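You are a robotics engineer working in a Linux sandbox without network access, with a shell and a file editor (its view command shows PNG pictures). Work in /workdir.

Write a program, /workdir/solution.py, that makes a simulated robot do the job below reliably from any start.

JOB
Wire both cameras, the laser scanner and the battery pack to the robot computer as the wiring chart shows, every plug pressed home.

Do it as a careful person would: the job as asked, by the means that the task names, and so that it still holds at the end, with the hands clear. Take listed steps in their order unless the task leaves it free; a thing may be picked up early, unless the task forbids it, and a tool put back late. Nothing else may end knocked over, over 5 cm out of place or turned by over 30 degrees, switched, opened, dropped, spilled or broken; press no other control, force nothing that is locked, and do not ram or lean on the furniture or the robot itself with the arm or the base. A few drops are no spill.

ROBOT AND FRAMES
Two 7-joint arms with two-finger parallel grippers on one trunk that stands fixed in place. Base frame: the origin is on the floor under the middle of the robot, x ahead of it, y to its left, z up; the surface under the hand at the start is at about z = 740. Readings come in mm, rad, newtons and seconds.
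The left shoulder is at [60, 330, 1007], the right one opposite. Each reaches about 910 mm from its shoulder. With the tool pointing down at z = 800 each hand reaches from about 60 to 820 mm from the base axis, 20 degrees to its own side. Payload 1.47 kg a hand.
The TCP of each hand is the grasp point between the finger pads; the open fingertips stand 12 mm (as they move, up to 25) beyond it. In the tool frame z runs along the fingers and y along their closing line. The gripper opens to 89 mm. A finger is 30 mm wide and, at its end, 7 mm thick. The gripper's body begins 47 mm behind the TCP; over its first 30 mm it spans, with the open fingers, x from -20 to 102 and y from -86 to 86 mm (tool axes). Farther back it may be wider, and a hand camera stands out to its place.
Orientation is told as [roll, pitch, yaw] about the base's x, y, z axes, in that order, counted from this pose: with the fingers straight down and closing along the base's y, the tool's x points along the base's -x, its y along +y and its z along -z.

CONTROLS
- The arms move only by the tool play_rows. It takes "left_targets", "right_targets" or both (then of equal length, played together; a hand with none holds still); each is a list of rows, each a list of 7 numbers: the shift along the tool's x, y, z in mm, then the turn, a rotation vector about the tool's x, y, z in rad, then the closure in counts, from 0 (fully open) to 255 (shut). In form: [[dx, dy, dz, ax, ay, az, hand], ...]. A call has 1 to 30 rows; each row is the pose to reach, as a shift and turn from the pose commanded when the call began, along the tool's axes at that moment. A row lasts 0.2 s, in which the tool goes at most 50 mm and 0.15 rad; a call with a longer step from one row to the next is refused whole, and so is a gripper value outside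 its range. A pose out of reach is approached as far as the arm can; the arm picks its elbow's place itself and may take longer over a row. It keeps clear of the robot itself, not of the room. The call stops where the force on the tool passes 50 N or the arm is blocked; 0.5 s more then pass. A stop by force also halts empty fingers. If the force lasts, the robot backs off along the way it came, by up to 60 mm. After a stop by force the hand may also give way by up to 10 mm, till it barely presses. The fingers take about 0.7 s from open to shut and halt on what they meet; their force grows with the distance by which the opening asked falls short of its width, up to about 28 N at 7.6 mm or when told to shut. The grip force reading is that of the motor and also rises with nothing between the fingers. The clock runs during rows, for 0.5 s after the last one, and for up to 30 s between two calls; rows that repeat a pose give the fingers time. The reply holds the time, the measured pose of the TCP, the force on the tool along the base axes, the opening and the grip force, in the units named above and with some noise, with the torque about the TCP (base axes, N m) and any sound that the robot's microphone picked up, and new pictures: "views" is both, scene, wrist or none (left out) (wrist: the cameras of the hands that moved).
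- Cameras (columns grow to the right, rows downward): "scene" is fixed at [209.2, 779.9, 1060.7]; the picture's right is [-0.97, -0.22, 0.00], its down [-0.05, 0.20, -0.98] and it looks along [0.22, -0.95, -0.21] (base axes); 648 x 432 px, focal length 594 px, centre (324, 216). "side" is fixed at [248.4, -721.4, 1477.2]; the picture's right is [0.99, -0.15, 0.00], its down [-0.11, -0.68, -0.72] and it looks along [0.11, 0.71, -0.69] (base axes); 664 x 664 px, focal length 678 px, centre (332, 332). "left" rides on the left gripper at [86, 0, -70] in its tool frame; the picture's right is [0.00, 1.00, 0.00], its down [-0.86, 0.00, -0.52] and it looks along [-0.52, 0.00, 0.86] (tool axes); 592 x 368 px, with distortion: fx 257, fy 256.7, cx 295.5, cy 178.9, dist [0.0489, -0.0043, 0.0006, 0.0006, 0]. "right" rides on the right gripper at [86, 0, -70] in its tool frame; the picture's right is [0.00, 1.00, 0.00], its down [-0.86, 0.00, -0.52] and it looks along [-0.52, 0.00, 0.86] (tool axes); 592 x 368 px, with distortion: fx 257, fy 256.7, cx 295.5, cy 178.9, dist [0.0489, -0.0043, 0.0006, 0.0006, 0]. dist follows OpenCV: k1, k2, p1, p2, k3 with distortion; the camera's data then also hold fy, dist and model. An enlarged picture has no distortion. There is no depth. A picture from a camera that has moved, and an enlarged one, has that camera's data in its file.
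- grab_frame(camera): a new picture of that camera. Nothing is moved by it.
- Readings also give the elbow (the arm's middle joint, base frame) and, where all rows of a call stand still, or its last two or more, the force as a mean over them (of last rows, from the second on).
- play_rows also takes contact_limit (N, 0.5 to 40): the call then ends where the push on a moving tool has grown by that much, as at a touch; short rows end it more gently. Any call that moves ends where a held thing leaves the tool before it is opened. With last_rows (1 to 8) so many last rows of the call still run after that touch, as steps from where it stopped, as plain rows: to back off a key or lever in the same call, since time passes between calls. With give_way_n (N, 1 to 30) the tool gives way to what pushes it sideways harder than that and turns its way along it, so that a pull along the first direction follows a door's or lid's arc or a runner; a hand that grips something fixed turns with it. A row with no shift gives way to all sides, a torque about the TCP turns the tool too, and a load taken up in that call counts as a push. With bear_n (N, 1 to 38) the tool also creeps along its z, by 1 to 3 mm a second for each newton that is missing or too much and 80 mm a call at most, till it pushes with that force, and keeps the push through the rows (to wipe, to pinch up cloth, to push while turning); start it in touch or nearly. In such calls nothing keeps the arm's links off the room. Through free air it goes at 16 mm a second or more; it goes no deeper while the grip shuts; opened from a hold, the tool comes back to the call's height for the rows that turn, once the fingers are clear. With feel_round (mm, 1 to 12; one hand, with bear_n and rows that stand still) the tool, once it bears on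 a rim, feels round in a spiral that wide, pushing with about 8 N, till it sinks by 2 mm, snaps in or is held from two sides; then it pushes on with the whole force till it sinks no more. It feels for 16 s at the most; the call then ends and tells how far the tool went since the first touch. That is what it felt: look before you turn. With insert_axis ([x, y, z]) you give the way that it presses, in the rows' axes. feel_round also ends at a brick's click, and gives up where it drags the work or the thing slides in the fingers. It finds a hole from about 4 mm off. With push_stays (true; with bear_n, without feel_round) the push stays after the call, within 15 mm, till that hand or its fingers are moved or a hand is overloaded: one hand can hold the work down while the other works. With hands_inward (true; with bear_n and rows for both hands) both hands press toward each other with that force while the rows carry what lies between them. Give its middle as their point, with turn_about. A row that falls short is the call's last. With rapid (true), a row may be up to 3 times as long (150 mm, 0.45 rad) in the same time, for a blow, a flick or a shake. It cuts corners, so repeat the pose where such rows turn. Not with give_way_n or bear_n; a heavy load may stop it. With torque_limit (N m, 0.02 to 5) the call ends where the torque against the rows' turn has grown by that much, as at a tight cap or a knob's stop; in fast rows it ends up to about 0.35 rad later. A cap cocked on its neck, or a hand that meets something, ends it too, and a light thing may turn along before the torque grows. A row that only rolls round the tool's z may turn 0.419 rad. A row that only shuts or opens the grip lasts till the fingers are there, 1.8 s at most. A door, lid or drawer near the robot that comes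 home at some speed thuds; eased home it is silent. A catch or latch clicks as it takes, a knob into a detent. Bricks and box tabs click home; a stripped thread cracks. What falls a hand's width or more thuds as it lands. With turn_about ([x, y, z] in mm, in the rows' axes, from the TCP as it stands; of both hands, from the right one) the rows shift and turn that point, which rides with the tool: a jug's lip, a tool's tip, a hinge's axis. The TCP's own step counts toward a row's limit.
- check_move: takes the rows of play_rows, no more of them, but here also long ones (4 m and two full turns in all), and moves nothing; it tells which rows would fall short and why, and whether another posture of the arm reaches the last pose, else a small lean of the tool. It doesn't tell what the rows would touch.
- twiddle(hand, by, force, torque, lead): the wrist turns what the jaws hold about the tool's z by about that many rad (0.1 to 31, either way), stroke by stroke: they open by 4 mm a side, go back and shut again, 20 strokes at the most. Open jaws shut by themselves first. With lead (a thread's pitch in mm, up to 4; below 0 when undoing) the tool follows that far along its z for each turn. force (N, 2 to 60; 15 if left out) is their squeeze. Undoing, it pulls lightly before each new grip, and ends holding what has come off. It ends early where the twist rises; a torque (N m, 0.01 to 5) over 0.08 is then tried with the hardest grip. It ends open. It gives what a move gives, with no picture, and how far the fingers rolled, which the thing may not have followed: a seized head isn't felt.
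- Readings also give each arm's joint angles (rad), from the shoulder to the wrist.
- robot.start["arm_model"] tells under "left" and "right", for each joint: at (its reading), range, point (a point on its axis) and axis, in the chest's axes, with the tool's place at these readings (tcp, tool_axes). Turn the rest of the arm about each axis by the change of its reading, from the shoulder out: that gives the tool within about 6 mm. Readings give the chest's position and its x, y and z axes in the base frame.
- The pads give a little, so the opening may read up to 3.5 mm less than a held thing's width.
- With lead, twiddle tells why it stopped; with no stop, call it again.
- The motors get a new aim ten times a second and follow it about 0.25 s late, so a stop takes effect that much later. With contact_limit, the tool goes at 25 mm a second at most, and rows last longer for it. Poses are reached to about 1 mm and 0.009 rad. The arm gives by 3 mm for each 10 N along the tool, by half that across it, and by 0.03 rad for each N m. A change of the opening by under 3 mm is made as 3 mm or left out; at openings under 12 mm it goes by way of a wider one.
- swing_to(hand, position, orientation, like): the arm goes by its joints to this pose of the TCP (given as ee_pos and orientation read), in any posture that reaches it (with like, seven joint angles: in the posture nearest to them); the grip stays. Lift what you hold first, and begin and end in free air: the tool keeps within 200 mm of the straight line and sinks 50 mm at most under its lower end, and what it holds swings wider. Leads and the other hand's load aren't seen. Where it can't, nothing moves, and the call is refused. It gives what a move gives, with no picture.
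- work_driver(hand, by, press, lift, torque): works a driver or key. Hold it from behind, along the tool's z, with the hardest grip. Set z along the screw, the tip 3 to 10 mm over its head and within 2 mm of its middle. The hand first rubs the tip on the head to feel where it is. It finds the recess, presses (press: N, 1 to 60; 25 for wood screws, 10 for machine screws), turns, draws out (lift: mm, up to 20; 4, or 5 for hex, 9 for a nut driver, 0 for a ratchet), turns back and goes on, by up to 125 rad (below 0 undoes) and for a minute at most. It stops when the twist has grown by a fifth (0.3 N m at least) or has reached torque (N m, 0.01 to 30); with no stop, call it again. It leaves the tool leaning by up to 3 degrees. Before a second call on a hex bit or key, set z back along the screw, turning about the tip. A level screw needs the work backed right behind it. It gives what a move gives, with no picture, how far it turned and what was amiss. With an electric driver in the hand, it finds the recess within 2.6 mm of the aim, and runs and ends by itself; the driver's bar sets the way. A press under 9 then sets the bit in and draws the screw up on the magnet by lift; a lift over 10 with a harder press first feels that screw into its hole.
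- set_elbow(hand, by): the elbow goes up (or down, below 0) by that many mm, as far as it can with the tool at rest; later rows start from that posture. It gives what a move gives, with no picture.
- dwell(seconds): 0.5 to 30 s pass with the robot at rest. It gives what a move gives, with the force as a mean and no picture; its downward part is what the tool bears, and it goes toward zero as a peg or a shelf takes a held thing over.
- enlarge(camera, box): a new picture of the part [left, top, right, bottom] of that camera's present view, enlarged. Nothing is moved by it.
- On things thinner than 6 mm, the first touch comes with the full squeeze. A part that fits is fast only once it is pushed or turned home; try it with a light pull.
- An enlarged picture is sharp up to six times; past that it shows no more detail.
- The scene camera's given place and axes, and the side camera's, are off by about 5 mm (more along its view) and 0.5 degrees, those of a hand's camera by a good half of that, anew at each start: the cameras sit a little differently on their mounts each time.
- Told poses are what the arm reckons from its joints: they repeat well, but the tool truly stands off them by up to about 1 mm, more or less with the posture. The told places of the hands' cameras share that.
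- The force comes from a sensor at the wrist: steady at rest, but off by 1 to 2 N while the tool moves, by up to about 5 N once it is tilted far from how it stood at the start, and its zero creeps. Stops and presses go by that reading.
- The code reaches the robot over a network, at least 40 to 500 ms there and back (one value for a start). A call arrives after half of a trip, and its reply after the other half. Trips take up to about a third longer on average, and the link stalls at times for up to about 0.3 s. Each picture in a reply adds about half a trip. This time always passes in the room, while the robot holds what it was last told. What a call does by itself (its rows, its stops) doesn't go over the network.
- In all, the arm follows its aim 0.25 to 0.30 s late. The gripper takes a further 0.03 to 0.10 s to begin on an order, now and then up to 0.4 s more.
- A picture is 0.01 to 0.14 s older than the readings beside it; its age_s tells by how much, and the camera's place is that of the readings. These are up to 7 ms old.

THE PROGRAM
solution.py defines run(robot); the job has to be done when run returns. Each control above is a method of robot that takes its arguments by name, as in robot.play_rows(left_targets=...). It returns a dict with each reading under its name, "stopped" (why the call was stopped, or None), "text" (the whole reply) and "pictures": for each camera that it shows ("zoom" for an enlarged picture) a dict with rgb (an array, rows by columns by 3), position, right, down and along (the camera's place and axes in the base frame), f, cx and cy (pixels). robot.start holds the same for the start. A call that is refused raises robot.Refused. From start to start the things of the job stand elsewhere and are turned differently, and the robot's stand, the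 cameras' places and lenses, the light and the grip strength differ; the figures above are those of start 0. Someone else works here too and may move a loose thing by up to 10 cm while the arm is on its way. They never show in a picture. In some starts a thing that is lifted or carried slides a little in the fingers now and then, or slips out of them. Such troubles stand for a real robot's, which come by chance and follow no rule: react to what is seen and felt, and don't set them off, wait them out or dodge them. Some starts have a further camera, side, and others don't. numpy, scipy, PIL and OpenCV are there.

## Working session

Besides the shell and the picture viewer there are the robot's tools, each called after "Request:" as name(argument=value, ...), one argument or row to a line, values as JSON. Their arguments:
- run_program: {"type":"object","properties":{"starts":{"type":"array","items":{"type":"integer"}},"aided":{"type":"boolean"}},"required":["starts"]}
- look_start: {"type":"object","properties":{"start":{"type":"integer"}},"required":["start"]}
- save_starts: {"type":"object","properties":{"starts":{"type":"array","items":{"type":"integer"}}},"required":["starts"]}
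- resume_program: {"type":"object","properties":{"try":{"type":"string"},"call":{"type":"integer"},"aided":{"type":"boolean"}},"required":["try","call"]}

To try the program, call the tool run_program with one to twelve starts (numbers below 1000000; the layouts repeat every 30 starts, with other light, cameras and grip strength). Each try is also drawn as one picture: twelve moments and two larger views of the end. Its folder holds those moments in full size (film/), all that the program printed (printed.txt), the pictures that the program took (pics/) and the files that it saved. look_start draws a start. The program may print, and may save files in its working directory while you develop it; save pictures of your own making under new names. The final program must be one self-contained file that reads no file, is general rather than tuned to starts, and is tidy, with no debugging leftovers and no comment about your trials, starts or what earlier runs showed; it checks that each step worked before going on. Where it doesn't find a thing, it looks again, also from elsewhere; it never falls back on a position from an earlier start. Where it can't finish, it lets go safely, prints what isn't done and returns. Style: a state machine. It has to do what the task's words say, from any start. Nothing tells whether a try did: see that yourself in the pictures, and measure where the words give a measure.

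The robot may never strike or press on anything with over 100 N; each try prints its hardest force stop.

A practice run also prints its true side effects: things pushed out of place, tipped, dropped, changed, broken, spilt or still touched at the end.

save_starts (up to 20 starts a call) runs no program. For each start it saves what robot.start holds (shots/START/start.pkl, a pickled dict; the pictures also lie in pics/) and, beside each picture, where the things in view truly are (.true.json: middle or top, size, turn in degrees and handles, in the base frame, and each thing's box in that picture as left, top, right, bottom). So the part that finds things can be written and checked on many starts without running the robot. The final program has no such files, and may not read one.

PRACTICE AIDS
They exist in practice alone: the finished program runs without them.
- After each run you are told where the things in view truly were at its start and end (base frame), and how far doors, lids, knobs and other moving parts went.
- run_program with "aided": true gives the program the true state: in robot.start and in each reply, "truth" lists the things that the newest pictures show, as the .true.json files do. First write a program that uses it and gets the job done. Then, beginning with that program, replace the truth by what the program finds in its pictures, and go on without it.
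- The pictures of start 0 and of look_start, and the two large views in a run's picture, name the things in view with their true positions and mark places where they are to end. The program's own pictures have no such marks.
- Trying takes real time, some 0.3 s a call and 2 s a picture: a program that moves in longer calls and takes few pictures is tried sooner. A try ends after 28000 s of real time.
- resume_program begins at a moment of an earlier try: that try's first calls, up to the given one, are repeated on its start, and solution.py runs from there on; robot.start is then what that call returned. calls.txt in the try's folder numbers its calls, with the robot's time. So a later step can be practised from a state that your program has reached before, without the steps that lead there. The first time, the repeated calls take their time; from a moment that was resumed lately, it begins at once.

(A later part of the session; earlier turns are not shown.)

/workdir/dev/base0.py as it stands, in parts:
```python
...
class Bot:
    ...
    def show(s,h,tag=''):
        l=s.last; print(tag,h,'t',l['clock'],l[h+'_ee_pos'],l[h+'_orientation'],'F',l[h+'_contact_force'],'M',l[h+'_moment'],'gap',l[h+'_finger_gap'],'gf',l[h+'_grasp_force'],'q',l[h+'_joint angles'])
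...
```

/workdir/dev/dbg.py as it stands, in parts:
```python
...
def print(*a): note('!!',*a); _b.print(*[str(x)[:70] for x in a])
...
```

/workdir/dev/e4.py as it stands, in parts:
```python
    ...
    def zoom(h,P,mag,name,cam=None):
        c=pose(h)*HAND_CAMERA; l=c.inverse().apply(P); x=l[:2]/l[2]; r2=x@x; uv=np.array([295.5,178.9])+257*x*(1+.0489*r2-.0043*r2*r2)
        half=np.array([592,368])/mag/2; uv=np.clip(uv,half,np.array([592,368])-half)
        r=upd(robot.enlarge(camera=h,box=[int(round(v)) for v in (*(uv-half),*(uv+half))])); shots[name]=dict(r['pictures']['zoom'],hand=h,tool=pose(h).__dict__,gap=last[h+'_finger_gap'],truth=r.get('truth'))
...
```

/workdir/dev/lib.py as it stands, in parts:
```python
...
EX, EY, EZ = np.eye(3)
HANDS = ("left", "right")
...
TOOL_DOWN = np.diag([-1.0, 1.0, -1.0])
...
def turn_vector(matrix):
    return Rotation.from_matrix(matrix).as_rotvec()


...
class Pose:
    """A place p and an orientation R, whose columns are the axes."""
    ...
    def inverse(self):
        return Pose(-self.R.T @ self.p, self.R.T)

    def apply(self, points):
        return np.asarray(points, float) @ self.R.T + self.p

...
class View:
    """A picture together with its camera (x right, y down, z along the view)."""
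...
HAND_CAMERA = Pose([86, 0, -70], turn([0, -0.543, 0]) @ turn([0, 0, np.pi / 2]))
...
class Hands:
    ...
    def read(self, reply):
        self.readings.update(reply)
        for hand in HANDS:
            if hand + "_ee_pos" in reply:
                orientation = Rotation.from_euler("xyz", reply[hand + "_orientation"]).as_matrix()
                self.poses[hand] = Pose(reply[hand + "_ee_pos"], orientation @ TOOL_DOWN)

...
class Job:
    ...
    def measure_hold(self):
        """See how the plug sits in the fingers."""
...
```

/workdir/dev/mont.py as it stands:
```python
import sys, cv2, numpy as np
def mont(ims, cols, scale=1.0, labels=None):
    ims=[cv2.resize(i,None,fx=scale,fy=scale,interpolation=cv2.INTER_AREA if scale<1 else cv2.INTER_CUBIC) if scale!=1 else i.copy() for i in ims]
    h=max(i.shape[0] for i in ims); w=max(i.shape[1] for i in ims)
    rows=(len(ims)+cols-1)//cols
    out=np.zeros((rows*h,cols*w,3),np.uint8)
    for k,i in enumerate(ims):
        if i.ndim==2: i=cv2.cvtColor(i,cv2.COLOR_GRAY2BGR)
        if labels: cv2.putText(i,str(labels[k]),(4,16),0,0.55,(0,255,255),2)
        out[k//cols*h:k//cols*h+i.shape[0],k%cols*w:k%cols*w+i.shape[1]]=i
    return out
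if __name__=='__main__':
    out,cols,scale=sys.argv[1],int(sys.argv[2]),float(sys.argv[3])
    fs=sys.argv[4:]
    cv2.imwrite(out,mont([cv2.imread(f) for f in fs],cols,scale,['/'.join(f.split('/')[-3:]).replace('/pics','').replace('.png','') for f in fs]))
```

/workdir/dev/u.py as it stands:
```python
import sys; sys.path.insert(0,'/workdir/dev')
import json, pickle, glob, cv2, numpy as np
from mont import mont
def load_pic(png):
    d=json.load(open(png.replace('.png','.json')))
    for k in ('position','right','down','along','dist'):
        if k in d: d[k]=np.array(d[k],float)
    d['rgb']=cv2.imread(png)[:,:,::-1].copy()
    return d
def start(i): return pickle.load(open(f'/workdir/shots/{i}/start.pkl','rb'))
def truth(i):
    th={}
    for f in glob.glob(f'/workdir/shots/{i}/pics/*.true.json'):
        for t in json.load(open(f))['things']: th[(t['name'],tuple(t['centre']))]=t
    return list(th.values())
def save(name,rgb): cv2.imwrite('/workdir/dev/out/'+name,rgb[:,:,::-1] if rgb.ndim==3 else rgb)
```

```bash
cd /workdir; for s in 0 1; do echo "=== $s"; grep -v '^    #' runs/012_start$s/log.txt | grep -v '^ held\|^ close\|^ sockets [47]' | sed 's/origin \[[^]]*\]//; s/ cpu.*//; s/ p\[[^]]*\] lean.*//' | cut -c1-150; done
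```

```text
=== 0
  plug red p[-95.7  74.8 746. ] d[ -3 100   1] roll-3 [0.91, 0.84] true-est[-0.3  0.7  0.9] d001
  plug red p[ -86.4 -216.4  747.2] d[   4 -100   -1] roll2 [0.94, 0.97] true-est[ 0.5  0.9 -0.3] d003
#32 TASK red 12 V right y75 plan3.7 grasp0.7 (1, 45)
 sockets 0 
 probe press at [-1.5  4.7  2.8] F [-3.9 -1.   9.3] went [-1.6, 3.7, -5.1]  
 press release at [-3.5  5.1 -4. ] F [-3.7 -1.8 32.8] 
  fail d008 [[0.93]] true-est[-0.9  1.4  7.2]
!! release: the red plug is not home in 12 V
  plug red p[ -1.6 -53.3 808. ] d[   6   -1 -100] roll-70 [0.9, 0.78] true-est[0.6 0.8 0.9] d009
  plug red p[ -73.6 -220.6  752.9] d[-79 -43 -43] roll4 [0.97, 0.98] true-est[0.6 1.  0. ] d011
#75 TASK red 12 V right y-53 plan1.1 grasp0.0 (1, 45)
 sockets 0 
 probe press at [-0.5  4.   4.3] F [-0.3 -0.4  9.5] went [-1.0, 2.7, -3.5]  
 press release at [-0.6  3.8  0.4] F [-0.4 -0.5 15.8] SNAP
 seated 12 V [-1.1  3.1  2.3] [0.91] true-est[-0.9  2.4  2.2] d016
  plug red p[ -73.3 -220.3  751.9] d[-79 -47 -38] roll-3 [0.98, 0.99] true-est[0.4 0.7 0. ] d017
#109 TASK red BATT right y-220 plan3.0 grasp0.0 (1, 55)
 sockets 0 
 probe press at [-1.3  0.7  4.6] F [-2.8  2.2  7. ] went [-1.1, -1.0, -3.9]  
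 press release at [-1.3  0.9  0.4] F [-0.3  1.4  8.1] SNAP
  fail d022 [[0.92]] true-est[0.1 1.4 1.2]
!! release: the red plug is not home in BATT
  plug red p[ -10.4 -127.1  796.8] d[   1   -1 -100] roll147 [0.96, 0.83] true-est[0.4 0.6 0.1] d023
#144 TASK red NONE
  plug orange p[-156.9   87.3  745.3] d[14 99 -1] roll-2 [0.88, 0.77] true-est[-1.   1.6  0.6] d025
  plug orange p[-133.2 -279.4  746.3] d[ 21 -98   0] roll1 [0.82, 0.97] true-est[ 0.4  0.4 -0.4] d027
#148 TASK orange CAM B right y87 plan8.0 grasp2.8 (1, 35)
!! carry: swing_to was refused: it found no way there; nothing moved
  plug orange p[-135.7 -269.3  746.3] d[ 42 -91   1] roll0 [0.87, 0.95] true-est[-0.   0.3 -0.3] d031
  plug orange p[-155.5   88.1  745.1] d[18 98 -2] roll0 [0.94, 0.74] true-est[-0.3  1.9  0.8] d033
#178 TASK orange CAM B left y88 plan6.9 grasp0.5 (-1, 84)
 sockets 1  CAM B[1.  0.1 0.5]
 probe press at [-4.9  2.1  2.3] F [-1.7  0.1 -0.1] went [-4.8, 2.0, -7.0] : it sank and bears again, or is held from 
 press release at [-8.2  1.5 -5.1] F [-3.3  0.5 18.4] 
  fail d038 [[0.98]] true-est[-2.1  0.4  6.4]
!! release: the orange plug is not home in CAM B
  plug green p[-135.9  209.7  745.3] d[  2 100  -2] roll-0 [0.97, 0.62] true-est[-1.1  2.2  1.6] d039
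  plug green p[-136.7 -121.3  746.5] d[   1 -100    1] roll-0 [0.89, 0.92] true-est[-0.4  1.2  0.4] d041
#224 TASK green LASER right y210 plan5.1 grasp0.6 (1, 35)
 sockets 1  LASER[1.  1.9 1.5]
 probe press at [1.  2.3 4.1] F [-0.9  0.2 -0.2] went [0.6, 2.0, -5.2] ): it sank and bears again, or is held fro 
 press release at [-0.1  1.3 -0.7] F [-1.6 -3.1 18.8] SNAP
  fail d046 [[0.88]] true-est[0.  2.3 1.2]
!! release: the green plug is not home in LASER
  plug green p[-125.9  -93.1  751.9] d[-67 -70 -23] roll91 [0.97, 0.89] true-est[-0.1  0.5  0.1] d047
  plug green p[-13.5 129.2 792.6] d[  1   4 100] roll109 [0.96, 0.68] true-est[-0.5  1.1 -2.4] d049
#266 TASK green NET right y-93 plan19.7 grasp2.3 (1, 45)
!! carry: the right arm finds no way
  plug green p[-126.2  -91.2  749.8] d[-71 -70  -6] roll91 [0.98, 0.9] true-est[-0.7  0.6 -0. ] d053
  plug green p[-13.5 129.2 792.5] d[  1   4 100] roll110 [0.96, 0.72] true-est[-0.5  1.1 -2.3] d055
#289 TASK green LASER left y-91 plan13.2 grasp1.5 (1, 55)
 sockets 0 
  fail d059 [[0.05]] true-est[-2.1  3.9 10.4]
!! align: the green plug is not seen in the hand
  plug orange p[-144.1 -208.9  746.1] d[-82 -58   0] roll1 [0.98, 0.96] true-est[-0.3  0.9 -0.4] d060
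  noplug orange [471.  -10.3 800.3] ['d062', 'd063']
  noplug orange [503.  -62.3 780.3] ['d064', 'd065']
#332 TASK orange CAM B right y-209 plan7.6 grasp4.0 (1, 55)
 sockets 0 
 probe press at [-0.7 -1.3  4. ] F [-2.8  2.7 12.3] went [-1.1, -2.5, -4.1]  
 press release at [-0.4 -1.2  1.9] F [-4.7 -3.6 33.4] 
  fail d069 [[0.91]] true-est[0.  0.3 3.2]
!! release: the orange plug is not home in CAM B
  plug purple p[-215.5 -238.8  746.2] d[   0 -100    2] roll0 [0.97, 0.92] true-est[-0.5  0.7 -0.4] d070
  plug purple p[-214.   171.6  744.9] d[  0 100  -1] roll-1 [0.92, 0.48] true-est[-1.   1.3  0.8] d072
#373 TASK purple CAM A right y172 plan7.1 grasp2.8 (1, 35)
 sockets 1  CAM A[0.8 1.9 1.3]
 probe press at [1.3 2.5 4. ] F [ 0.6  0.2 -0.2] went [1.2, 1.9, -4.3] ): it sank and bears again, or is held fro 
 press release at [ 0.5  1.9 -1. ] F [-0.7 -2.  11.7] SNAP
 seated CAM A [2.4 2.7 0.7] [0.86] true-est[0.1 2.3 1. ] d077
  plug purple p[-187.  -190.6  745.8] d[-82 -58   0] roll-0 [0.98, 0.97] true-est[-0.3  0.5 -0.3] d078
#408 TASK purple RIGHT left y-191 plan10.5 grasp1.6 (-1, 84)
!! OUT OF BUDGET
real 993
=== 1
  plug red p[-84.4 118.9 746.4] d[ -4 100   3] roll-5 [0.92, 0.71] true-est[ 1.2 -0.8 -0.1] d001
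  plug red p[ -77.8 -172.3  745.8] d[   3 -100   -1] roll2 [0.93, 0.96] true-est[ 1.5 -0.5  0.4] d003
#31 TASK red 12 V left y-172 plan5.4 grasp0.7 (1, 45)
 sockets 0 
 probe press at [-1.5  1.5  1.5] F [-5.9 -1.6  8. ] went [-2.4, 1.7, -5.2]  
 press release at [-1.1  1.1 -3.3] F [-3.3  1.  29.3] 
  fail d008 [[0.88]] true-est[ 0.7 -0.8  6.5]
!! release: the red plug is not home in 12 V
  plug red p[ -0.9 -53.7 807.1] d[   3   -2 -100] roll163 [0.79, 0.83] true-est[ 1.6 -1.1  1.2] d009
  plug red p[-65.3 126.5 754.4] d[-58  64 -50] roll-9 [0.97, 0.59] true-est[ 2.  -0.3 -0.1] d011
#77 TASK red 12 V right y-54 plan1.0 grasp0.0 (1, 45)
 sockets 1  12 V[ 0.3 -0.4  0.5]
 probe press at [1.5 0.  2.5] F [ 5.   2.1 10. ] went [1.7, 0.2, -4.2]  
 press release at [ 1.7  0.7 -1.3] F [3.2 1.4 9.1] SNAP
 seated 12 V [-0.4 -0.9 -0.2] [0.87] true-est[ 2.  -0.5 -0.5] d016
  plug red p[-64.9 130.7 755.1] d[-57  58 -58] roll-36 [0.97, 0.87] true-est[ 1.9 -0.2 -0.8] d017
#109 TASK red BATT right y131 plan2.2 grasp0.3 (1, 55)
 sockets 1  BATT[0.1 0.1 0.1]
 probe press at [-3.5  3.9  1.9] F [ 2.5 -1.5  2.2] went [-4.1, 3.8, -4.6]  
 press release at [-5.6  4.1 -3.7] F [-2.8 -1.4 25.4] 
  fail d022 [[0.17]] true-est[12.  73.5  5.4]
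!! release: the red plug is not home in BATT
  plug red p[-72.9 -93.1 753.9] d[ 26 -64 -73] roll30 [0.58, 0.94] true-est[ 1.8 -0.5 -0.7] d023
#148 TASK red BATT left y-93 plan3.1 grasp0.1 (1, 45)
 sockets 1  BATT[0.3 0.1 0.7]
 probe press at [-0.8 -0.7  6.4] F [ 2.4 -0.4  6.3] went [-0.9, -1.1, -0.8]  
 press release at [ 4.7 -0.1 -4.9] F [ 4.5  0.1 27.1] 
  fail d028 [[0.0]] true-est[-16.2  23.5   3.1]
!! release: the red plug is not home in BATT
  plug green p[-125.8 -215.3  746.6] d[   3 -100   -2] roll-0 [0.76, 0.95] true-est[ 1.5 -0.7 -1.7] d029
  plug green p[-133.   115.4  746.4] d[ -2 100   0] roll0 [0.87, 0.53] true-est[ 0.8  0.6 -1.5] d031
#195 TASK green LASER right y115 plan5.1 grasp0.0 (1, 45)
 sockets 1  LASER[-0.  -0.2 -0. ]
 probe press at [0.3 1.7 3.1] F [-0.2 -0.6  1.2] went [-0.1, 1.7, -5.3] ): it sank and bears again, or is held fro 
 press release at [ 0.1  1.  -1.6] F [-0.7 -1.5 13.6] SNAP
 seated LASER [ 0.7 -0.  -0.7] [0.98] true-est[-0.4  0.5 -0.6] d036
  plug green p[ -95.3 -100.3  751.8] d[-64 -73 -25] roll23 [0.78, 0.91] true-est[ 0.9 -1.1 -1.5] d037
#232 TASK green NONE
  plug orange p[-178.3  169.9  745.8] d[  6 100   1] roll-0 [0.94, 0.6] true-est[-1.   1.1 -1.8] d039
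  plug orange p[-202.4 -199.7  745.5] d[  -6 -100   -1] roll1 [0.37, 0.98] true-est[-0.  -1.3 -1.6] d041
#236 TASK orange CAM B right y170 plan3.5 grasp0.2 (1, 45)
 sockets 0 
 probe press at [-1.5  0.6  2.5] F [-0.1  3.6  2.8] went [-1.6, 0.3, -5.1]  
 press release at [-1.6  0.6 -2.5] F [-1.3 -1.8 22.4] SNAP
 seated CAM B [ 0.6 -1.3  0. ] [0.84] true-est[-0.4 -0.5  0.4] d046
  plug green p[-104.7 -115.7  751.6] d[-65 -73 -18] roll27 [0.75, 0.9] true-est[ 0.3 -0.7 -1.4] d047
#275 TASK green NONE
  plug orange p[-170.8 -174.9  745.6] d[-93 -38   0] roll-1 [0.74, 0.96] true-est[ 0.9 -0.8 -1.7] d049
#277 TASK orange LEFT right y-175 plan24.6 grasp1.3 (-1, 84)
 sockets 1  LEFT[0.8 1.4 0.5]
 probe press at [-0.9 -0.6  4.1] F [ 0.2 -0.8  0. ] went [-1.2, -0.5, -3.7] ): it sank and bears again, or is held fro 
 press release at [-1.8 -1.5 -3.5] F [-0.4  0.  15. ] SNAP
  fail d054 [[0.98]] true-est[-0.4 -0.6 -0.6]
!! release: the right hand ended 17 mm short (None)
  plug green p[-103.9 -115.1  751.6] d[-64 -74 -20] roll18 [0.82, 0.64] true-est[ 0.4 -2.4 -2.4] d055
#323 TASK green NONE
  noplug orange [510.4 201.6 786.1] ['d057', 'd058']
#325 TASK orange NONE
  plug purple p[-237.6  215.6  746.1] d[  0 100   0] roll-0 [0.82, 0.27] true-est[-0.9  0.4 -2.2] d059
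  plug purple p[-239.5 -194.7  745.3] d[   0 -100   -1] roll-0 [0.26, 0.97] true-est[ 1.1 -1.3 -1.4] d061
#329 TASK purple RIGHT left y-195 plan6.1 grasp0.5 (-1, 84)
 sockets 1  RIGHT[-0.1  1.  -0.1]
 probe press at [ 0.5 -2.   2.1] F [-0.7  0.   0.9] went [-1.0, -1.1, -3.0] : it sank and bears again, or is held from 
 press release at [ 0.3 -1.7 -2.6] F [-0.7  0.3 13.2] SNAP
 seated RIGHT [ 2.5  0.8 -4.7] [0.99] true-est[-0.5 -0.6 -0.5] d066
  plug green p[-103.7 -115.5  750.6] d[-64 -74 -19] roll13 [0.78, 0.68] true-est[ 0.2 -2.  -1.3] d067
#376 TASK green NONE
  noplug orange [490.5 329.6 790. ] ['d069', 'd070']
#378 TASK orange NONE
  plug purple p[-127.7   66.7  744.8] d[-59  81   1] roll7 [0.49, 0.83] true-est[ 0.9 -1.  -0.8] d071
#380 TASK purple CAM A right y67 plan15.3 grasp1.6 (-1, 84)
 sockets 1  CAM A[0.8 1.2 0.3]
 probe press at [-0.8  0.9  1.5] F [ 0.1 -0.5  0.2] went [-0.7, 0.5, -6.0] ): the held thing left the tool; the comma 
 press release at [-0.9  0.4 -3.2] F [-2.8 -3.1 12.6] 
  fail d076 [[0.0]] true-est[ -5.6  34.3 -31.5]
!! release: the purple plug is not home in CAM A
!! OUT OF BUDGET
real 1072
```

View /workdir/runs/012_start1/film.png

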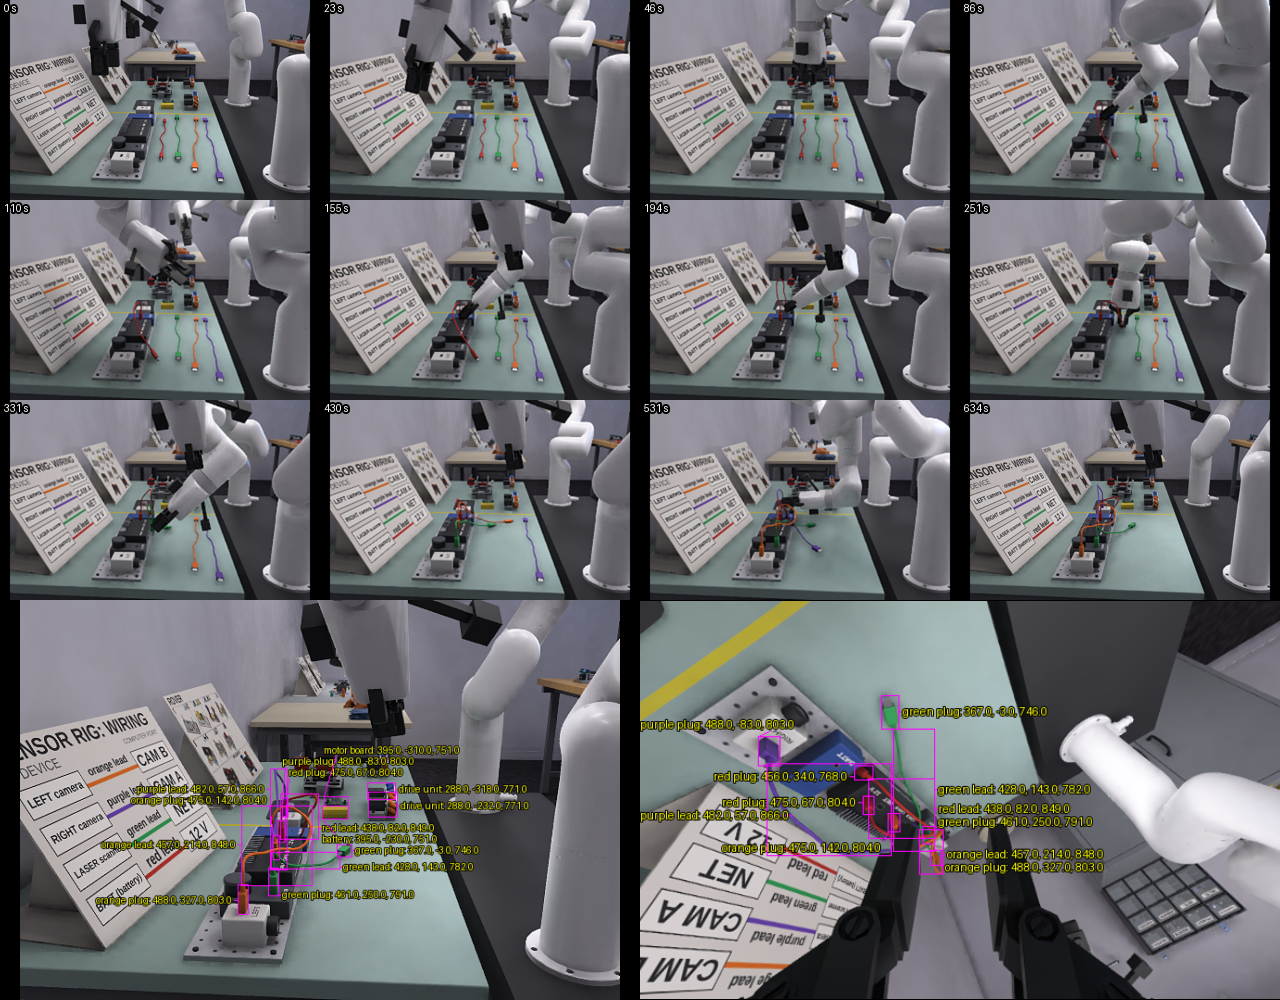

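```bash
cd /workdir; grep 'sockets [47]' runs/012_start*/log.txt | cut -c6-; sed -n '/TASK red 12 V right y75/,/release: /p' runs/012_start0/log.txt | sed 's/q\[[^]]*\]//' | tr '\n' '~' | sed 's/~    # off/ off/g' | tr '~' '\n' | cut -c1-170
```

```text
012_start0/log.txt: sockets 7 origin [475.2 -29.6   0. ] [ 0.  -0.   0.1] [0. 0. 0.]
012_start0/log.txt: sockets 7 origin [473.9 -29.1  -0.1] [ 0.3 -0.5 -0.4] [ 0.2  0.7 -1.6]
012_start0/log.txt: sockets 4 origin [475.4 -29.3  -1.3] [3.5 1.  3. ] [-0.1  1.1 -1.1]
012_start0/log.txt: sockets 4 origin [474.9 -29.4  -0.9] [3.6 1.1 3.2] [ 3.3  2.1 -0.8]
012_start1/log.txt: sockets 7 origin [470.9 120.7  -0.2] [-0.3  0.2 -1.9] [0. 0. 0.]
012_start1/log.txt: sockets 7 origin [471.3 120.6  -0.3] [-0.4  0.3 -1.7] [ 0.2 -0.1 -1.3]
012_start1/log.txt: sockets 4 origin [473.1 122.7  -0.5] [-1.5  3.4 -2.1] [1.2 0.4 0.8]
012_start1/log.txt: sockets 4 origin [473.3 122.8  -0.3] [-1.4  3.3 -2.3] [1.5 0.3 1.5]
012_start4/log.txt: sockets 7 origin [626.9  74.3  -0.1] [-0.2  0.1 -1.1] [0. 0. 0.]
012_start4/log.txt: sockets 7 origin [624.9  73.9   0. ] [-0.3 -0.8 -1.2] [0.1 0.7 2.7]
012_start4/log.txt: sockets 4 origin [623.9  73.7  -0.8] [-2.4  0.6  0.6] [-0.3  0.1  2.7]
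012_start4/log.txt: sockets 4 origin [624.4  73.6  -0.9] [-2.4  0.5  0.4] [-1.7  2.7  4.5]
012_start7/log.txt: sockets 7 origin [625.5  24.3   0.1] [ 0.1 -0.   0.5] [0. 0. 0.]
012_start7/log.txt: sockets 7 origin [624.4  23.5  -0.2] [-0.2 -0.6  1.1] [ 0.7  0.6 -0.3]
012_start7/log.txt: sockets 4 origin [625.9  20.9   0. ] [ 0.3 -1.2  3.5] [-0.3  1.4 -2.3]
012_start7/log.txt: sockets 4 origin [625.8  20.9  -0. ] [ 0.3 -1.2  3.6] [ 0.5  2.4 -0.2]
#32 TASK red 12 V right y75 plan3.7 grasp0.7 (1, 45) p[-4.6 -0.  29. ] lean45.0 yaw-0.0 roll0.0 cpu2.0
    #33 play_ r t40 p[ 315.5 -316.5 1062.2]  F[ 0.4 -0.3  0. ] M[3. 4. 3.] gap19.6   off [-0.1 -0.2 -0. ]
    #34 swing r t42 p[ 380.2 -179.  1018.1]  F[ 0.6 -0.5 -0.1] M[6. 5. 5.] gap19.6  
    #35 swing r t44 p[394.1 -57.  961.2]  F[ 0.3 -0.4  0.3] M[2. 2. 1.] gap19.6  
    #36 swing r t45 p[379.9  28.1 909.8]  F[ 0.2 -0.7  0. ] M[8. 3. 3.] gap19.6  
    #37 play_ r t47 p[380.2  28.2 801.4]  F[ 0.3 -0.5 -0.1] M[6. 2. 3.] gap19.6   off [ 0.3  0.1 -0.1] off [ 1.2 -1.7  0.1]
 close p[-95.2  74.9 746.7] d[ -3 100   0] roll-0 cost0.7 (1, 45) p[-4.6 -0.  29. ] lean45.0 yaw-0.0 roll-0.0 [0.93] true-est[-0.7  0.5  0.2] d005
    #39 play_ r t49 p[379.8  28.2 783.7]  F[ 0.2 -0.4 -0.2] M[6. 1. 3.] gap19.6   off [-0.5 -0.   0.2]
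    #40 play_ r t51 p[380.4  28.1 769.3]  F[ 0.2 -0.4  0.1] M[4. 1. 3.] gap19.6   off [ 0.1 -0.1 -0.2]
    #41 play_ r t52 p[380.4  28.1 769.3]  F[ 0.3 -0.3  0. ] M[3. 2. 4.] gap11.6   off [ 0.1 -0.1 -0.2]
    #42 play_ r t54 p[380.2  28.4 850.2]  F[ 0.1 -0.5 -0.3] M[6. 1. 2.] gap11.6   off [-0.1  0.2  0.2] off [ 0.8 -1.5  0.1]
 held p[-3.  -0.  30.4] lean45.4 yaw0.4 roll4.6 gap 11.6 [0.74] true-est[-1.5  0.9 -0.4] d006
    #44 swing r t57 p[396.3 -12.9 859.9]  F[ 0.1 -0.4 -0.5] M[ 9. -2.  2.] gap11.6  
    #45 swing r t59 p[412.7 -53.7 870.2]  F[-0.3 -1.1  0.1] M[10. -2. 10.] gap11.6  
    #46 play_ r t60 p[453.9 -73.5 865. ]  F[-0.6 -0.4 -0.4] M[ 4. -8.  7.] gap11.6   off [ 0.4 -0.4 -0.1] off [0.6 0.2 0.2]
 sockets 0 origin [474.9 -29.4  -0.9]
    #48 play_ r t62 p[453.1 -73.9 846.1]  F[-0.5 -0.4 -0.2] M[ 5. -6.  7.] gap11.6   off [-0.4 -0.8  0. ] off [-0.  -0.2  0.6]
 held p[-3.2 -0.  30.6] lean45.5 yaw0.5 roll4.6 gap 11.6 [0.71] true-est[-0.2 -0.3 -0.5] d007
    #50 play_ r t64 p[452.8 -73.2 834.2]  F[-0.4 -0.7 -0.3] M[ 6. -5.  8.] gap11.6   off [-0.5 -0.3  0.2]
    #51 play_ r t82 p[451.8 -68.2 822.8]  F[-3.9 -1.   9.3] M[ -7. -22.   7.] gap11.6  the right tool went since the first touch: [-1.6, 3.7, -5.1] off [ -1.5   4.7 -11.2
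 probe press at [-1.5  4.7  2.8] F [-3.9 -1.   9.3] went [-1.6, 3.7, -5.1]  
    #52 play_ r t83 p[451.8 -68.1 822.7]  F[-5.2 -1.9 14.1] M[-15. -21.   0.] gap11.6   off [-0.7  5.  -8.8]
    #53 play_ r t84 p[451.6 -68.  822.5]  F[-5.2 -2.7 20.3] M[-27. -38.  -2.] gap11.6   off [ 0.1  5.5 -6.5]
    #54 play_ r t86 p[451.4 -68.1 822.3]  F[-5.1 -2.1 24.4] M[-30. -50.   1.] gap11.6   off [ 0.9  6.  -4.2]
    #55 play_ r t87 p[451.1 -67.9 821.8]  F[-4.4 -2.5 28.3] M[-37. -65.   2.] gap11.6   off [ 1.6  6.6 -2.2]
    #56 play_ r t88 p[450.9 -67.8 821.2]  F[-3.8 -2.7 32. ] M[-41. -73.   1.] gap11.6   off [ 2.2  7.2 -0.3]
    #57 play_ r t89 p[449.8 -68.1 817.3]  F[-3.2 -1.3 30.3] M[-34. -71.   4.] gap11.6   off [ 1.9  7.4 -1.7]
    #58 play_ r t91 p[449.8 -67.8 816. ]  F[-3.7 -1.8 32.8] M[-38. -67.   0.] gap11.6   off [ 2.5  8.  -0.5]
 press release at [-3.5  5.1 -4. ] F [-3.7 -1.8 32.8] 
    #59 play_ r t92 p[449.3 -66.4 815.6]  F[-12.2 -11.8  40.3] M[-44. -16.  10.] gap11.6   off [-0.5  1.4 -0.4]
    #60 play_ r t94 p[449.3 -66.3 816. ]  F[-0.5 -0.7 -0.2] M[ 5. -7. 11.] gap19.6   off [-0.5  1.5 -0. ]
    #61 play_ r t96 p[405.3 -40.1 819.3]  F[-0.5 -0.8 -0.3] M[ 6. -8. 10.] gap19.6   off [ -0.2   4.6 -16.7]
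    #62 play_ r t97 p[406.2 -44.6 835.3]  F[-0.4 -0.4 -0.5] M[ 1. -9.  7.] gap19.6   off [ 0.7  0.1 -0.7] off [ 0.8  0.2 -0.1]
    #64 play_ r t99 p[396.7 -39.9 885.9]  F[-0.5  0.  -0.4] M[-1. -9.  4.] gap19.6   off [ 0.1  0.1 -0.1]
  fail d008 [[0.93]] true-est[-0.9  1.4  7.2]
!! release: the red plug is not home in 12 V
```

```bash
cd /workdir/dev; cat > w3.py <<'E'
from u import *
exec(open('lib.py').read())
np.set_printoptions(precision=1,suppress=True,linewidth=200)
for s in map(int,sys.argv[1:]):
    st=start(s); R=f'/workdir/runs/011_start{s}/'
    mounts={h:Pose(st[h+'_ee_pos'],Rotation.from_euler('xyz',st[h+'_orientation']).as_matrix()@TOOL_DOWN).inverse()*View(st['pictures'][h]).camera for h in HANDS}
    J=[json.load(open(f)) for f in sorted(glob.glob(R+'pics/*zoom.json'))]
    print(s,[ (m.p, turn_vector(HAND_CAMERA.R.T@m.R)*1000) for m in mounts.values()])
    for f in sorted(glob.glob(R+'k*held.pkl')+glob.glob(R+'k*measure_hold.pkl')):
        k=pickle.load(open(f,'rb')); v=k['views'][0]; T=Pose(*k['tool'][1:])
        j=min(J,key=lambda j:abs(j['f']-v[4][0])+abs(j['cx']-.5-v[5][0])+abs(j['cy']-.5-v[5][1])+np.linalg.norm(j['position']-v[2]))
        j=dict(j,rgb=np.zeros((3,3,3))); m=T.inverse()*View(j).camera
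        print('  ',f[-20:],m.p,turn_vector(HAND_CAMERA.R.T@m.R)*1000,'down in tool',T.R.T@-EZ, 'tcp by cam',(m*mounts['left'].inverse()).p)
E
python w3.py 0 1 2 5
```

```text
0 [(array([ 85.4,  -1. , -69.3]), array([ 0.6,  0. , -0.8])), (array([ 86.5,  -1.4, -69.4]), array([-0.3, -0.8,  0.6]))]
   start0/k006_held.pkl [ 87.2  -0.8 -69.7] [0.3 1.3 0.6] down in tool [0.3 0.  1. ] tcp by cam [ 1.8  0.3 -0.5]
   start0/k007_held.pkl [ 85.7   0.4 -68.6] [-2.6  0.1 -0.4] down in tool [-1.   0.   0.3] tcp by cam [0.1 1.4 0.4]
   start0/k008_held.pkl [ 85.8   0.9 -68.9] [-1.3  0.2 -1.2] down in tool [-1.   0.   0.3] tcp by cam [0.2 1.9 0.2]
   start0/k009_held.pkl [ 85.8   0.7 -68.6] [-2.1  1.2  0.3] down in tool [-1.   0.   0.3] tcp by cam [0.2 1.8 0.5]
   start0/k020_held.pkl [ 85.4   0.8 -68.9] [-1.7  0.6 -0.7] down in tool [-1.  -0.   0.3] tcp by cam [-0.1  1.9  0.2]
   start0/k021_held.pkl [ 85.4   0.7 -68.7] [-3.5 -0.1 -0.5] down in tool [-1.  -0.   0.3] tcp by cam [-0.3  1.7  0.2]
1 [(array([ 87. ,   0.3, -69.5]), array([-1.1,  0.5, -1.2])), (array([ 86.2,   1. , -70.1]), array([-1.9,  0.2, -0.6]))]
   start1/k006_held.pkl [ 85.6   1.2 -69.8] [-0.1 -0.4  0.8] down in tool [-0.7  0.   0.7] tcp by cam [-1.3  0.7 -0.2]
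   start1/k007_held.pkl [ 87.2   0.8 -70.1] [-1.6  1.  -0.4] down in tool [ 0.7 -0.   0.7] tcp by cam [ 0.1  0.5 -0.6]
   start1/k008_held.pkl [ 87.3   0.6 -69.9] [-1.3  0.2 -0.6] down in tool [ 0.7 -0.   0.7] tcp by cam [ 0.3  0.2 -0.4]
   ail_measure_hold.pkl [ 87.3   0.4 -69.8] [-2.2  0.7 -0.1] down in tool [ 0.7 -0.   0.7] tcp by cam [ 0.2  0.1 -0.4]
   start1/k015_held.pkl [ 85.7   0.8 -69.6] [-0.5 -1.5 -1.8] down in tool [-0.6  0.   0.8] tcp by cam [-1.2  0.3 -0.1]
   start1/k016_held.pkl [ 87.3   0.9 -70.4] [-0.4 -0.3  0.1] down in tool [ 0.8 -0.   0.6] tcp by cam [ 0.3  0.5 -0.9]
2 [(array([ 86.7,   1.1, -68.8]), array([ 0. , -0.3, -0.9])), (array([ 85.5,   0.7, -69.7]), array([-0.4, -0.6, -1. ]))]
   start2/k006_held.pkl [ 86.8   1.2 -69.7] [-1.4 -0.8 -1. ] down in tool [ 0.3 -0.   1. ] tcp by cam [ 0.   0.  -1.1]
   start2/k007_held.pkl [ 86.9  -0.6 -68.6] [-2.9  1.7 -0.1] down in tool [-1.  -0.   0.3] tcp by cam [-0.  -1.6 -0.1]
   start2/k008_held.pkl [ 86.3  -1.  -68.9] [-1.8 -0.4 -1.2] down in tool [-1.  -0.   0.3] tcp by cam [-0.5 -2.1 -0.3]
   start2/k009_held.pkl [ 86.4  -1.  -68.9] [-1.9 -0.  -0.4] down in tool [-1.   0.   0.3] tcp by cam [-0.4 -2.1 -0.2]
   start2/k014_held.pkl [ 86.7  -1.5 -69.9] [ 0.1 -0.1 -1.3] down in tool [0.3 0.  0.9] tcp by cam [ 0.  -2.5 -1.1]
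   start2/k015_held.pkl [ 86.3  -0.8 -68.9] [-1.9 -0.5 -1.1] down in tool [-1.   0.   0.3] tcp by cam [-0.5 -2.  -0.2]
5 [(array([ 87.2,   0.5, -69.1]), array([-2.1, -1.1, -0.4])), (array([ 86.5,   0.9, -69.8]), array([-1.7, -0.7,  0.3]))]
   start5/k006_held.pkl [ 87.2   0.3 -69.5] [0.4 3.8 0.9] down in tool [-0.8  0.   0.6] tcp by cam [ 0.2  0.3 -0.1]
   start5/k007_held.pkl [ 86.6   1.4 -69.8] [-3.  -1.4  0.3] down in tool [ 0.6 -0.   0.8] tcp by cam [-0.7  0.9 -0.7]
   start5/k008_held.pkl [ 86.3   0.9 -70. ] [-1.6 -0.2  0.5] down in tool [ 0.6 -0.   0.8] tcp by cam [-0.9  0.5 -0.8]
   ail_measure_hold.pkl [ 86.6   1.1 -70.2] [-2.1  0.4 -0.3] down in tool [ 0.6 -0.   0.8] tcp by cam [-0.6  0.8 -1.1]
   start5/k015_held.pkl [ 86.6   0.7 -69.4] [-4.1 -1.1 -0.2] down in tool [ 0.7 -0.1  0.7] tcp by cam [-0.7  0.2 -0.5]
   start5/k016_held.pkl [ 87.4   0.3 -69.6] [-2.1 -1.4  0. ] down in tool [ 0.7 -0.   0.7] tcp by cam [ 0.2 -0.2 -0.5]
   start5/k017_held.pkl [ 86.4   1.  -70.1] [-2.6 -0.8 -0.5] down in tool [ 0.7 -0.   0.7] tcp by cam [-0.9  0.5 -1. ]
```

```bash
cd /workdir/dev; cat > w4.py <<'E'
from u import *
exec(open('lib.py').read())
np.set_printoptions(precision=2,suppress=True,linewidth=200)
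D=[]
for s in range(8):
    R=f'/workdir/runs/011_start{s}/'
    J=[json.load(open(f)) for f in sorted(glob.glob(R+'pics/*zoom.json'))]; out=[]
    for f in sorted(glob.glob(R+'k*held.pkl')+glob.glob(R+'k*measure_hold.pkl')):
        k=pickle.load(open(f,'rb')); v=k['views'][0]; T=Pose(*k['tool'][1:])
        j=min(J,key=lambda j:abs(j['f']-v[4][0])+abs(j['cx']-.5-v[5][0])+abs(j['cy']-.5-v[5][1])+np.linalg.norm(j['position']-v[2]))
        C=View(dict(j,rgb=np.zeros((3,3,3)))).camera*HAND_CAMERA.inverse()
        P=[np.array(t['centre']) for t in k['truth'] if t['name']==k['lead'][1]+' plug']
        if not P: continue
        p=min(P,key=lambda p:np.linalg.norm(p-T.p)); out.append([T.inverse().apply(p)[1],C.inverse().apply(p)[1]])
    print(s,np.array(out).T.round(1).tolist()); D+=out
D=np.array(D); print(np.sqrt((D**2).mean(0)))
E
python w4.py
```

```text
0 [[-0.3, -0.8, 0.3, 0.4, -0.0, 0.2], [0.3, -1.3, -0.6, -0.4, -0.9, -0.5]]
1 [[-0.1, -0.1, 0.0, -0.1, 0.4, 0.5], [-1.2, -1.1, -0.6, -0.6, -0.3, -0.3]]
2 [[0.4, -0.4, -0.4, 0.4, -0.7, -0.1], [-0.7, -0.0, 0.6, 1.3, 0.8, 0.8]]
3 [[0.8, 0.9, 0.3, 0.3, 0.4, -0.2], [0.1, -0.4, -0.7, -0.8, -0.5, -1.0]]
4 [[0.1, 0.9, 0.4, 0.5], [-1.2, -0.5, -0.6, -0.7]]
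5 [[-0.6, -0.4, -0.5, -0.9, -0.4, -1.4, -0.8], [-1.4, -1.6, -1.3, -2.0, -1.0, -1.5, -1.6]]
6 [[-0.1, -0.3, -0.0, -0.1, -0.3, 0.3], [0.1, -1.6, -1.5, -1.4, -1.5, -1.4]]
7 [[0.0, -1.6, -1.0, -0.2, 0.7], [-0.2, -0.8, -0.9, 1.3, 0.6]]
[0.56 1.01]
```

```bash
cd /workdir; cat > dev/show.sh <<'E'
#!/bin/bash
# show.sh run starts...
r=$1; shift
for s in "$@"; do echo "=== $s"; grep -v '^    #' /workdir/runs/${r}_start$s/log.txt | grep -v '^ held\|^ close\|^ sockets\|^/workdir' | sed 's/ cpu.*//; s/ p\[[^]]*\] lean.*//; s/[):]* it sank.*/ SANK/; s/  */ /g; s/\[ /[/g; s/ \]/]/g' | sed '/^ plug/s/ true-est\[[^]]*\]//' | cut -c1-130; done
E
chmod +x dev/show.sh; dev/show.sh 012 4 7 | uniq -w 22
```

```text
=== 4
 plug red p[-77.3 196.3 747.1] d[2 100 -7] roll-1 [0.99, 0.56] d001
 plug red p[-75.1 -95.3 745.9] d[1 -100 -2] roll3 [0.89, 0.97] d003
#31 TASK red 12 V left y-95 plan5.2 grasp1.6 (1, 63)
 probe press at [-5.5 -3.7 4.] F [-7.4 -6.5 9.5] went [-6.1, -2.8, -4.9] 
 press release at [-5.8 -5.2 -4.6] F [-5.7 -0.7 31.7] 
 fail d008 [[0.03]] true-est[-67.4 -40.6 66.2]
!! release: the red plug is not home in 12 V
 noplug red [524.4 398.6 745.1] ['d009', 'd010']
 noplug red [570.4 394.6 745.1] ['d011', 'd012']
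#77 TASK red NONE
 plug green p[-91.5 -161.4 745.8] d[13 -99 0] roll0 [0.88, 0.95] d013
 plug green p[-134.7 167. 746.6] d[-13 99 0] roll0 [0.95, 0.41] d015
#81 TASK green NET left y-161 plan4.0 grasp0.6 (1, 35)
 probe press at [-0.1 -0.3 2.8] F [3.5 2.3 7.4] went [-0.3, -0.5, -6.9] 
 press release at [-0.3 -0.5 -2.3] F [1.4 1.1 10.7] SNAP
 seated NET [1.3 -1.7 0.4] [0.93] true-est[0.6 -1.5 1.3] d020
 plug green p[-121.7 161.8 745.9] d[-62 78 1] roll3 [0.79, 0.91] d021
#115 TASK green LASER left y162 plan8.8 grasp1.3 (-1, 84)
 probe press at [-0.1 -1.6 4.5] F [-1.3 -0.8 0.9] went [0.2, -1.3, -9.3] SANK
 press release at [-0.8 -1.4 0.9] F [-5.7 1.9 32.9] 
 seated LASER [-0.4 1. 1.6] [0.93] true-est[-0.4 -0.7 3.2] d026
 plug red p[-13.4 91.3 787.3] d[-52 82 -22] roll-5 [0.81, 0.76] d027
#159 TASK red NONE
 plug orange p[-188.2 -177.9 745.3] d[3 -100 0] roll1 [0.88, 0.95] d029
 plug orange p[-199.1 193.1 745.8] d[-3 100 1] roll-1 [0.98, 0.38] d031
#163 TASK orange CAM B left y-178 plan9.5 grasp1.6 (-1, 84)
 probe press at [-0. -3.2 3.7] F [0.1 -0.9 0.6] went [0.1, -3.0, -5.4] SANK
 press release at [-0.3 -2.9 -1.8] F [-2.4 0.5 11.9] SNAP
 seated CAM B [-2.4 0.7 0.6] [0.92] true-est[-0.6 -1.8 1.2] d036
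 plug orange p[-74.3 304.1 753.3] d[-60 71 38] roll37 [0.71, 0.0] d037
#202 TASK orange NONE
 plug red p[-13.3 91.6 787.2] d[-52 82 -22] roll-6 [0.8, 0.74] d039
#204 TASK red NONE
 plug purple p[-246.7 149.2 745.6] d[-3 100 0] roll0 [0.88, 0.45] d041
 plug purple p[-236.5 -261.8 744.7] d[3 -100 0] roll0 [0.92, 0.93] d043
#208 TASK purple RIGHT right y-262 plan7.2 grasp0.9 (-1, 72)
 probe press at [-2.7 -2.9 3.] F [-1.1 -1.5 1.6] went [-3.3, -3.0, -6.5] SANK
 press release at [-3.5 -2.9 -2.1] F [-0.7 -0.1 15.1] SNAP
 seated RIGHT [3. 0.1 -1.3] [0.99] true-est[-0.8 -1.8 1.2] d048
 plug orange p[-74.4 304.1 753.3] d[-60 70 38] roll37 [0.71, 0.0] d049
#250 TASK orange NONE
 plug purple p[-189.4 17.4 744.8] d[-84 55 0] roll2 [0.95, 0.97] d051
#252 TASK purple CAM A right y17 plan9.3 grasp1.6 (-1, 84)
 probe press at [-6.3 -2.5 -5.8] F [-1. -1.5 0.9] went [-6.4, -2.4, -14.3] ): the held thing left the tool; the comma 
 press release at [-5.3 -2.3 -6.] F [-1.1 -2. 3.3] 
 fail d056 [[0.0]] true-est[-52.2 10.3 59.8]
!! release: the purple plug is not home in CAM A
 noplug orange [556.2 380.7 745.7] ['d057', 'd058']
#288 TASK orange NONE
 plug purple p[-76.3 81.1 755.] d[-67 49 -56] roll151 [0.85, 0.91] d059
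#290 TASK purple NONE
#290 TASK red NONE
!! choose: no loose plug is in sight and within reach
 noplug orange [556.2 380.7 745.7] ['d061', 'd062']
#294 TASK orange NONE
 plug purple p[-76.3 81. 754.9] d[-67 49 -56] roll151 [0.85, 0.9] d063
#296 TASK purple NONE
#296 TASK red NONE
!! choose: no loose plug is in sight and within reach
 noplug orange [558.2 376.7 745.7] ['d065', 'd066']
#300 TASK orange NONE
 plug purple p[-76.3 81.1 755.] d[-67 49 -56] roll152 [0.85, 0.91] d067
#302 TASK purple NONE
#302 TASK red NONE
!! choose: no loose plug is in sight and within reach
 noplug orange [556.2 380.7 745.7] ['d069', 'd070']
#306 TASK orange NONE
 plug purple p[-76.2 81. 755.1] d[-67 49 -56] roll-28 [0.88, 0.89] d071
#308 TASK purple NONE
#308 TASK red NONE
!! choose: no loose plug is in sight and within reach
!! Not done: no plug is home in LEFT, CAM A, 12 V, BATT
real 789
=== 7
 plug red p[-100.1 225.9 745.] d[-7 100 -1] roll-1 [0.96, 0.88] d001
 plug red p[-78.5 -65.5 746.5] d[9 -99 -6] roll2 [0.77, 0.95] d003
#29 TASK red 12 V left y-66 plan5.2 grasp1.6 (1, 63)
 probe press at [1.4 1. 3.5] F [-7.9 5.2 8.7] went [1.8, 0.7, -5.6] 
 press release at [1.5 1.7 -1.1] F [-4. 1.8 14.1] SNAP
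 seated 12 V [0.1 0.7 0.3] [0.89] true-est[0.2 1.1 1.3] d008
 plug red p[-56. 133.6 755.] d[-39 68 -63] roll27 [0.92, 0.84] d009
#66 TASK red BATT left y134 plan2.5 grasp0.8 (1, 35)
 probe press at [-2.8 1.1 2.7] F [0.3 -0.1 0.1] went [-2.8, 1.4, -5.1] SANK
 press release at [-3.3 1.2 -2.8] F [1. -0.8 23.7] SNAP
 seated BATT [0.7 1.4 0.3] [0.9] true-est[-1.8 2. 1.4] d014
 plug green p[-96.8 -232.4 746.4] d[14 -99 -1] roll1 [0.82, 0.97] d015
 plug green p[-143.1 96. 745.5] d[-13 99 -3] roll-4 [0.72, 0.91] d017
#108 TASK green LASER right y96 plan4.4 grasp0.6 (1, 35)
 probe press at [0.8 2.1 3.] F [0.6 -0.9 1.3] went [0.7, 1.9, -5.7] SANK
 press release at [0.1 1.5 -1.5] F [-3.4 -3.2 14.8] SNAP
 seated LASER [-0.4 1.4 0.4] [0.89] true-est[-0.7 1.9 0.4] d022
 plug green p[-74.7 -112.8 754.] d[-43 -86 -29] roll51 [0.91, 0.97] d023
#145 TASK green NONE
 plug orange p[-169.4 -269.2 745.8] d[7 -100 0] roll3 [0.64, 0.91] d025
 plug orange p[-197.8 101.4 744.2] d[-8 100 -1] roll-0 [0.97, 0.57] d027
#149 TASK orange CAM B left y101 plan6.6 grasp0.9 (-1, 72)
 probe press at [-0.6 2.1 3.4] F [0.4 0.3 0.1] went [-0.2, 2.4, -6.5] SANK
 press release at [-1.2 2.1 -1.3] F [-0.4 0.3 8.2] SNAP
 seated CAM B [-1.2 0.1 1.1] [0.98] true-est[-0.6 2. 0.4] d032
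 plug green p[-78. -115. 755.2] d[-47 -81 -34] roll57 [0.83, 0.88] d033
#187 TASK green NONE
 plug orange p[-151.4 -178.2 744.7] d[-92 -39 0] roll0 [0.71, 0.96] d035
#189 TASK orange LEFT right y-178 plan14.6 grasp1.6 (-1, 84)
!! carry: the right arm finds no way
 plug green p[-77.7 -115.4 754.8] d[-47 -81 -34] roll57 [0.8, 0.89] d039
#214 TASK green NONE
 plug orange p[-150.3 -181.7 744.4] d[-92 -39 0] roll1 [0.7, 0.97] d041
#216 TASK orange LEFT right y-182 plan14.5 grasp1.6 (-1, 84)
 probe press at [-0.7 2.4 3.6] F [0.9 0.1 0.9] went [-1.4, 1.8, -5.1] SANK
 press release at [-1.7 1.6 -1.9] F [-0.5 -0.5 14.2] SNAP
 seated LEFT [0.9 -1.4 -1.8] [0.98] true-est[-1.7 1.1 0.6] d046
 plug green p[-77.3 -114.7 754.8] d[-46 -81 -35] roll55 [0.63, 0.98] d047
#262 TASK green NONE
 plug purple p[-229.9 165.8 743.4] d[5 100 -1] roll-0 [0.91, 0.29] d049
 plug purple p[-249.3 -245.3 745.] d[-5 -100 0] roll-2 [0.27, 0.92] d051
#266 TASK purple CAM A right y166 plan6.7 grasp1.6 (-1, 84)
 fail d055 [[0.36]] true-est[-0.6 3. 0.5]
!! align: the purple plug is not seen in the hand
!! recover: the right arm finds no way
 plug green p[-78.9 -116.2 753.] d[-48 -83 -28] roll54 [0.86, 0.7] d056
#294 TASK green NONE
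 plug purple p[-185.7 -227.6 744.3] d[-83 -56 0] roll0 [0.63, 0.97] d058
 plug purple p[-9.4 77.5 753.9] d[79 -44 -44] roll127 [0.6, 0.02] d060
#298 TASK purple RIGHT right y-228 plan7.0 grasp0.9 (-1, 72)
 probe press at [0.6 3. 3.9] F [0.8 -0.1 1.6] went [0.0, 2.3, -4.8] SANK
 press release at [0.1 3. -0.9] F [-2.5 -0.8 10.5] SNAP
 seated RIGHT [1. -1.2 -3.] [0.99] true-est[-0.8 1.3 -0.2] d065
 plug green p[-79. -116.3 754.3] d[-48 -82 -31] roll54 [0.78, 0.88] d066
#337 TASK green NONE
#337 TASK purple NONE
!! choose: no loose plug is in sight and within reach
 plug green p[-79. -116.3 754.3] d[-48 -82 -31] roll54 [0.78, 0.89] d068
#341 TASK green NONE
#341 TASK purple NONE
!! choose: no loose plug is in sight and within reach
 plug green p[-79. -116.3 754.3] d[-48 -82 -31] roll54 [0.79, 0.89] d070
#345 TASK green NONE
#345 TASK purple NONE
!! choose: no loose plug is in sight and within reach
 plug green p[-79. -116.3 754.3] d[-48 -82 -31] roll54 [0.78, 0.9] d072
#349 TASK green NONE
#349 TASK purple NONE
!! choose: no loose plug is in sight and within reach
!! Not done: no plug is home in CAM A, NET
real 748
```

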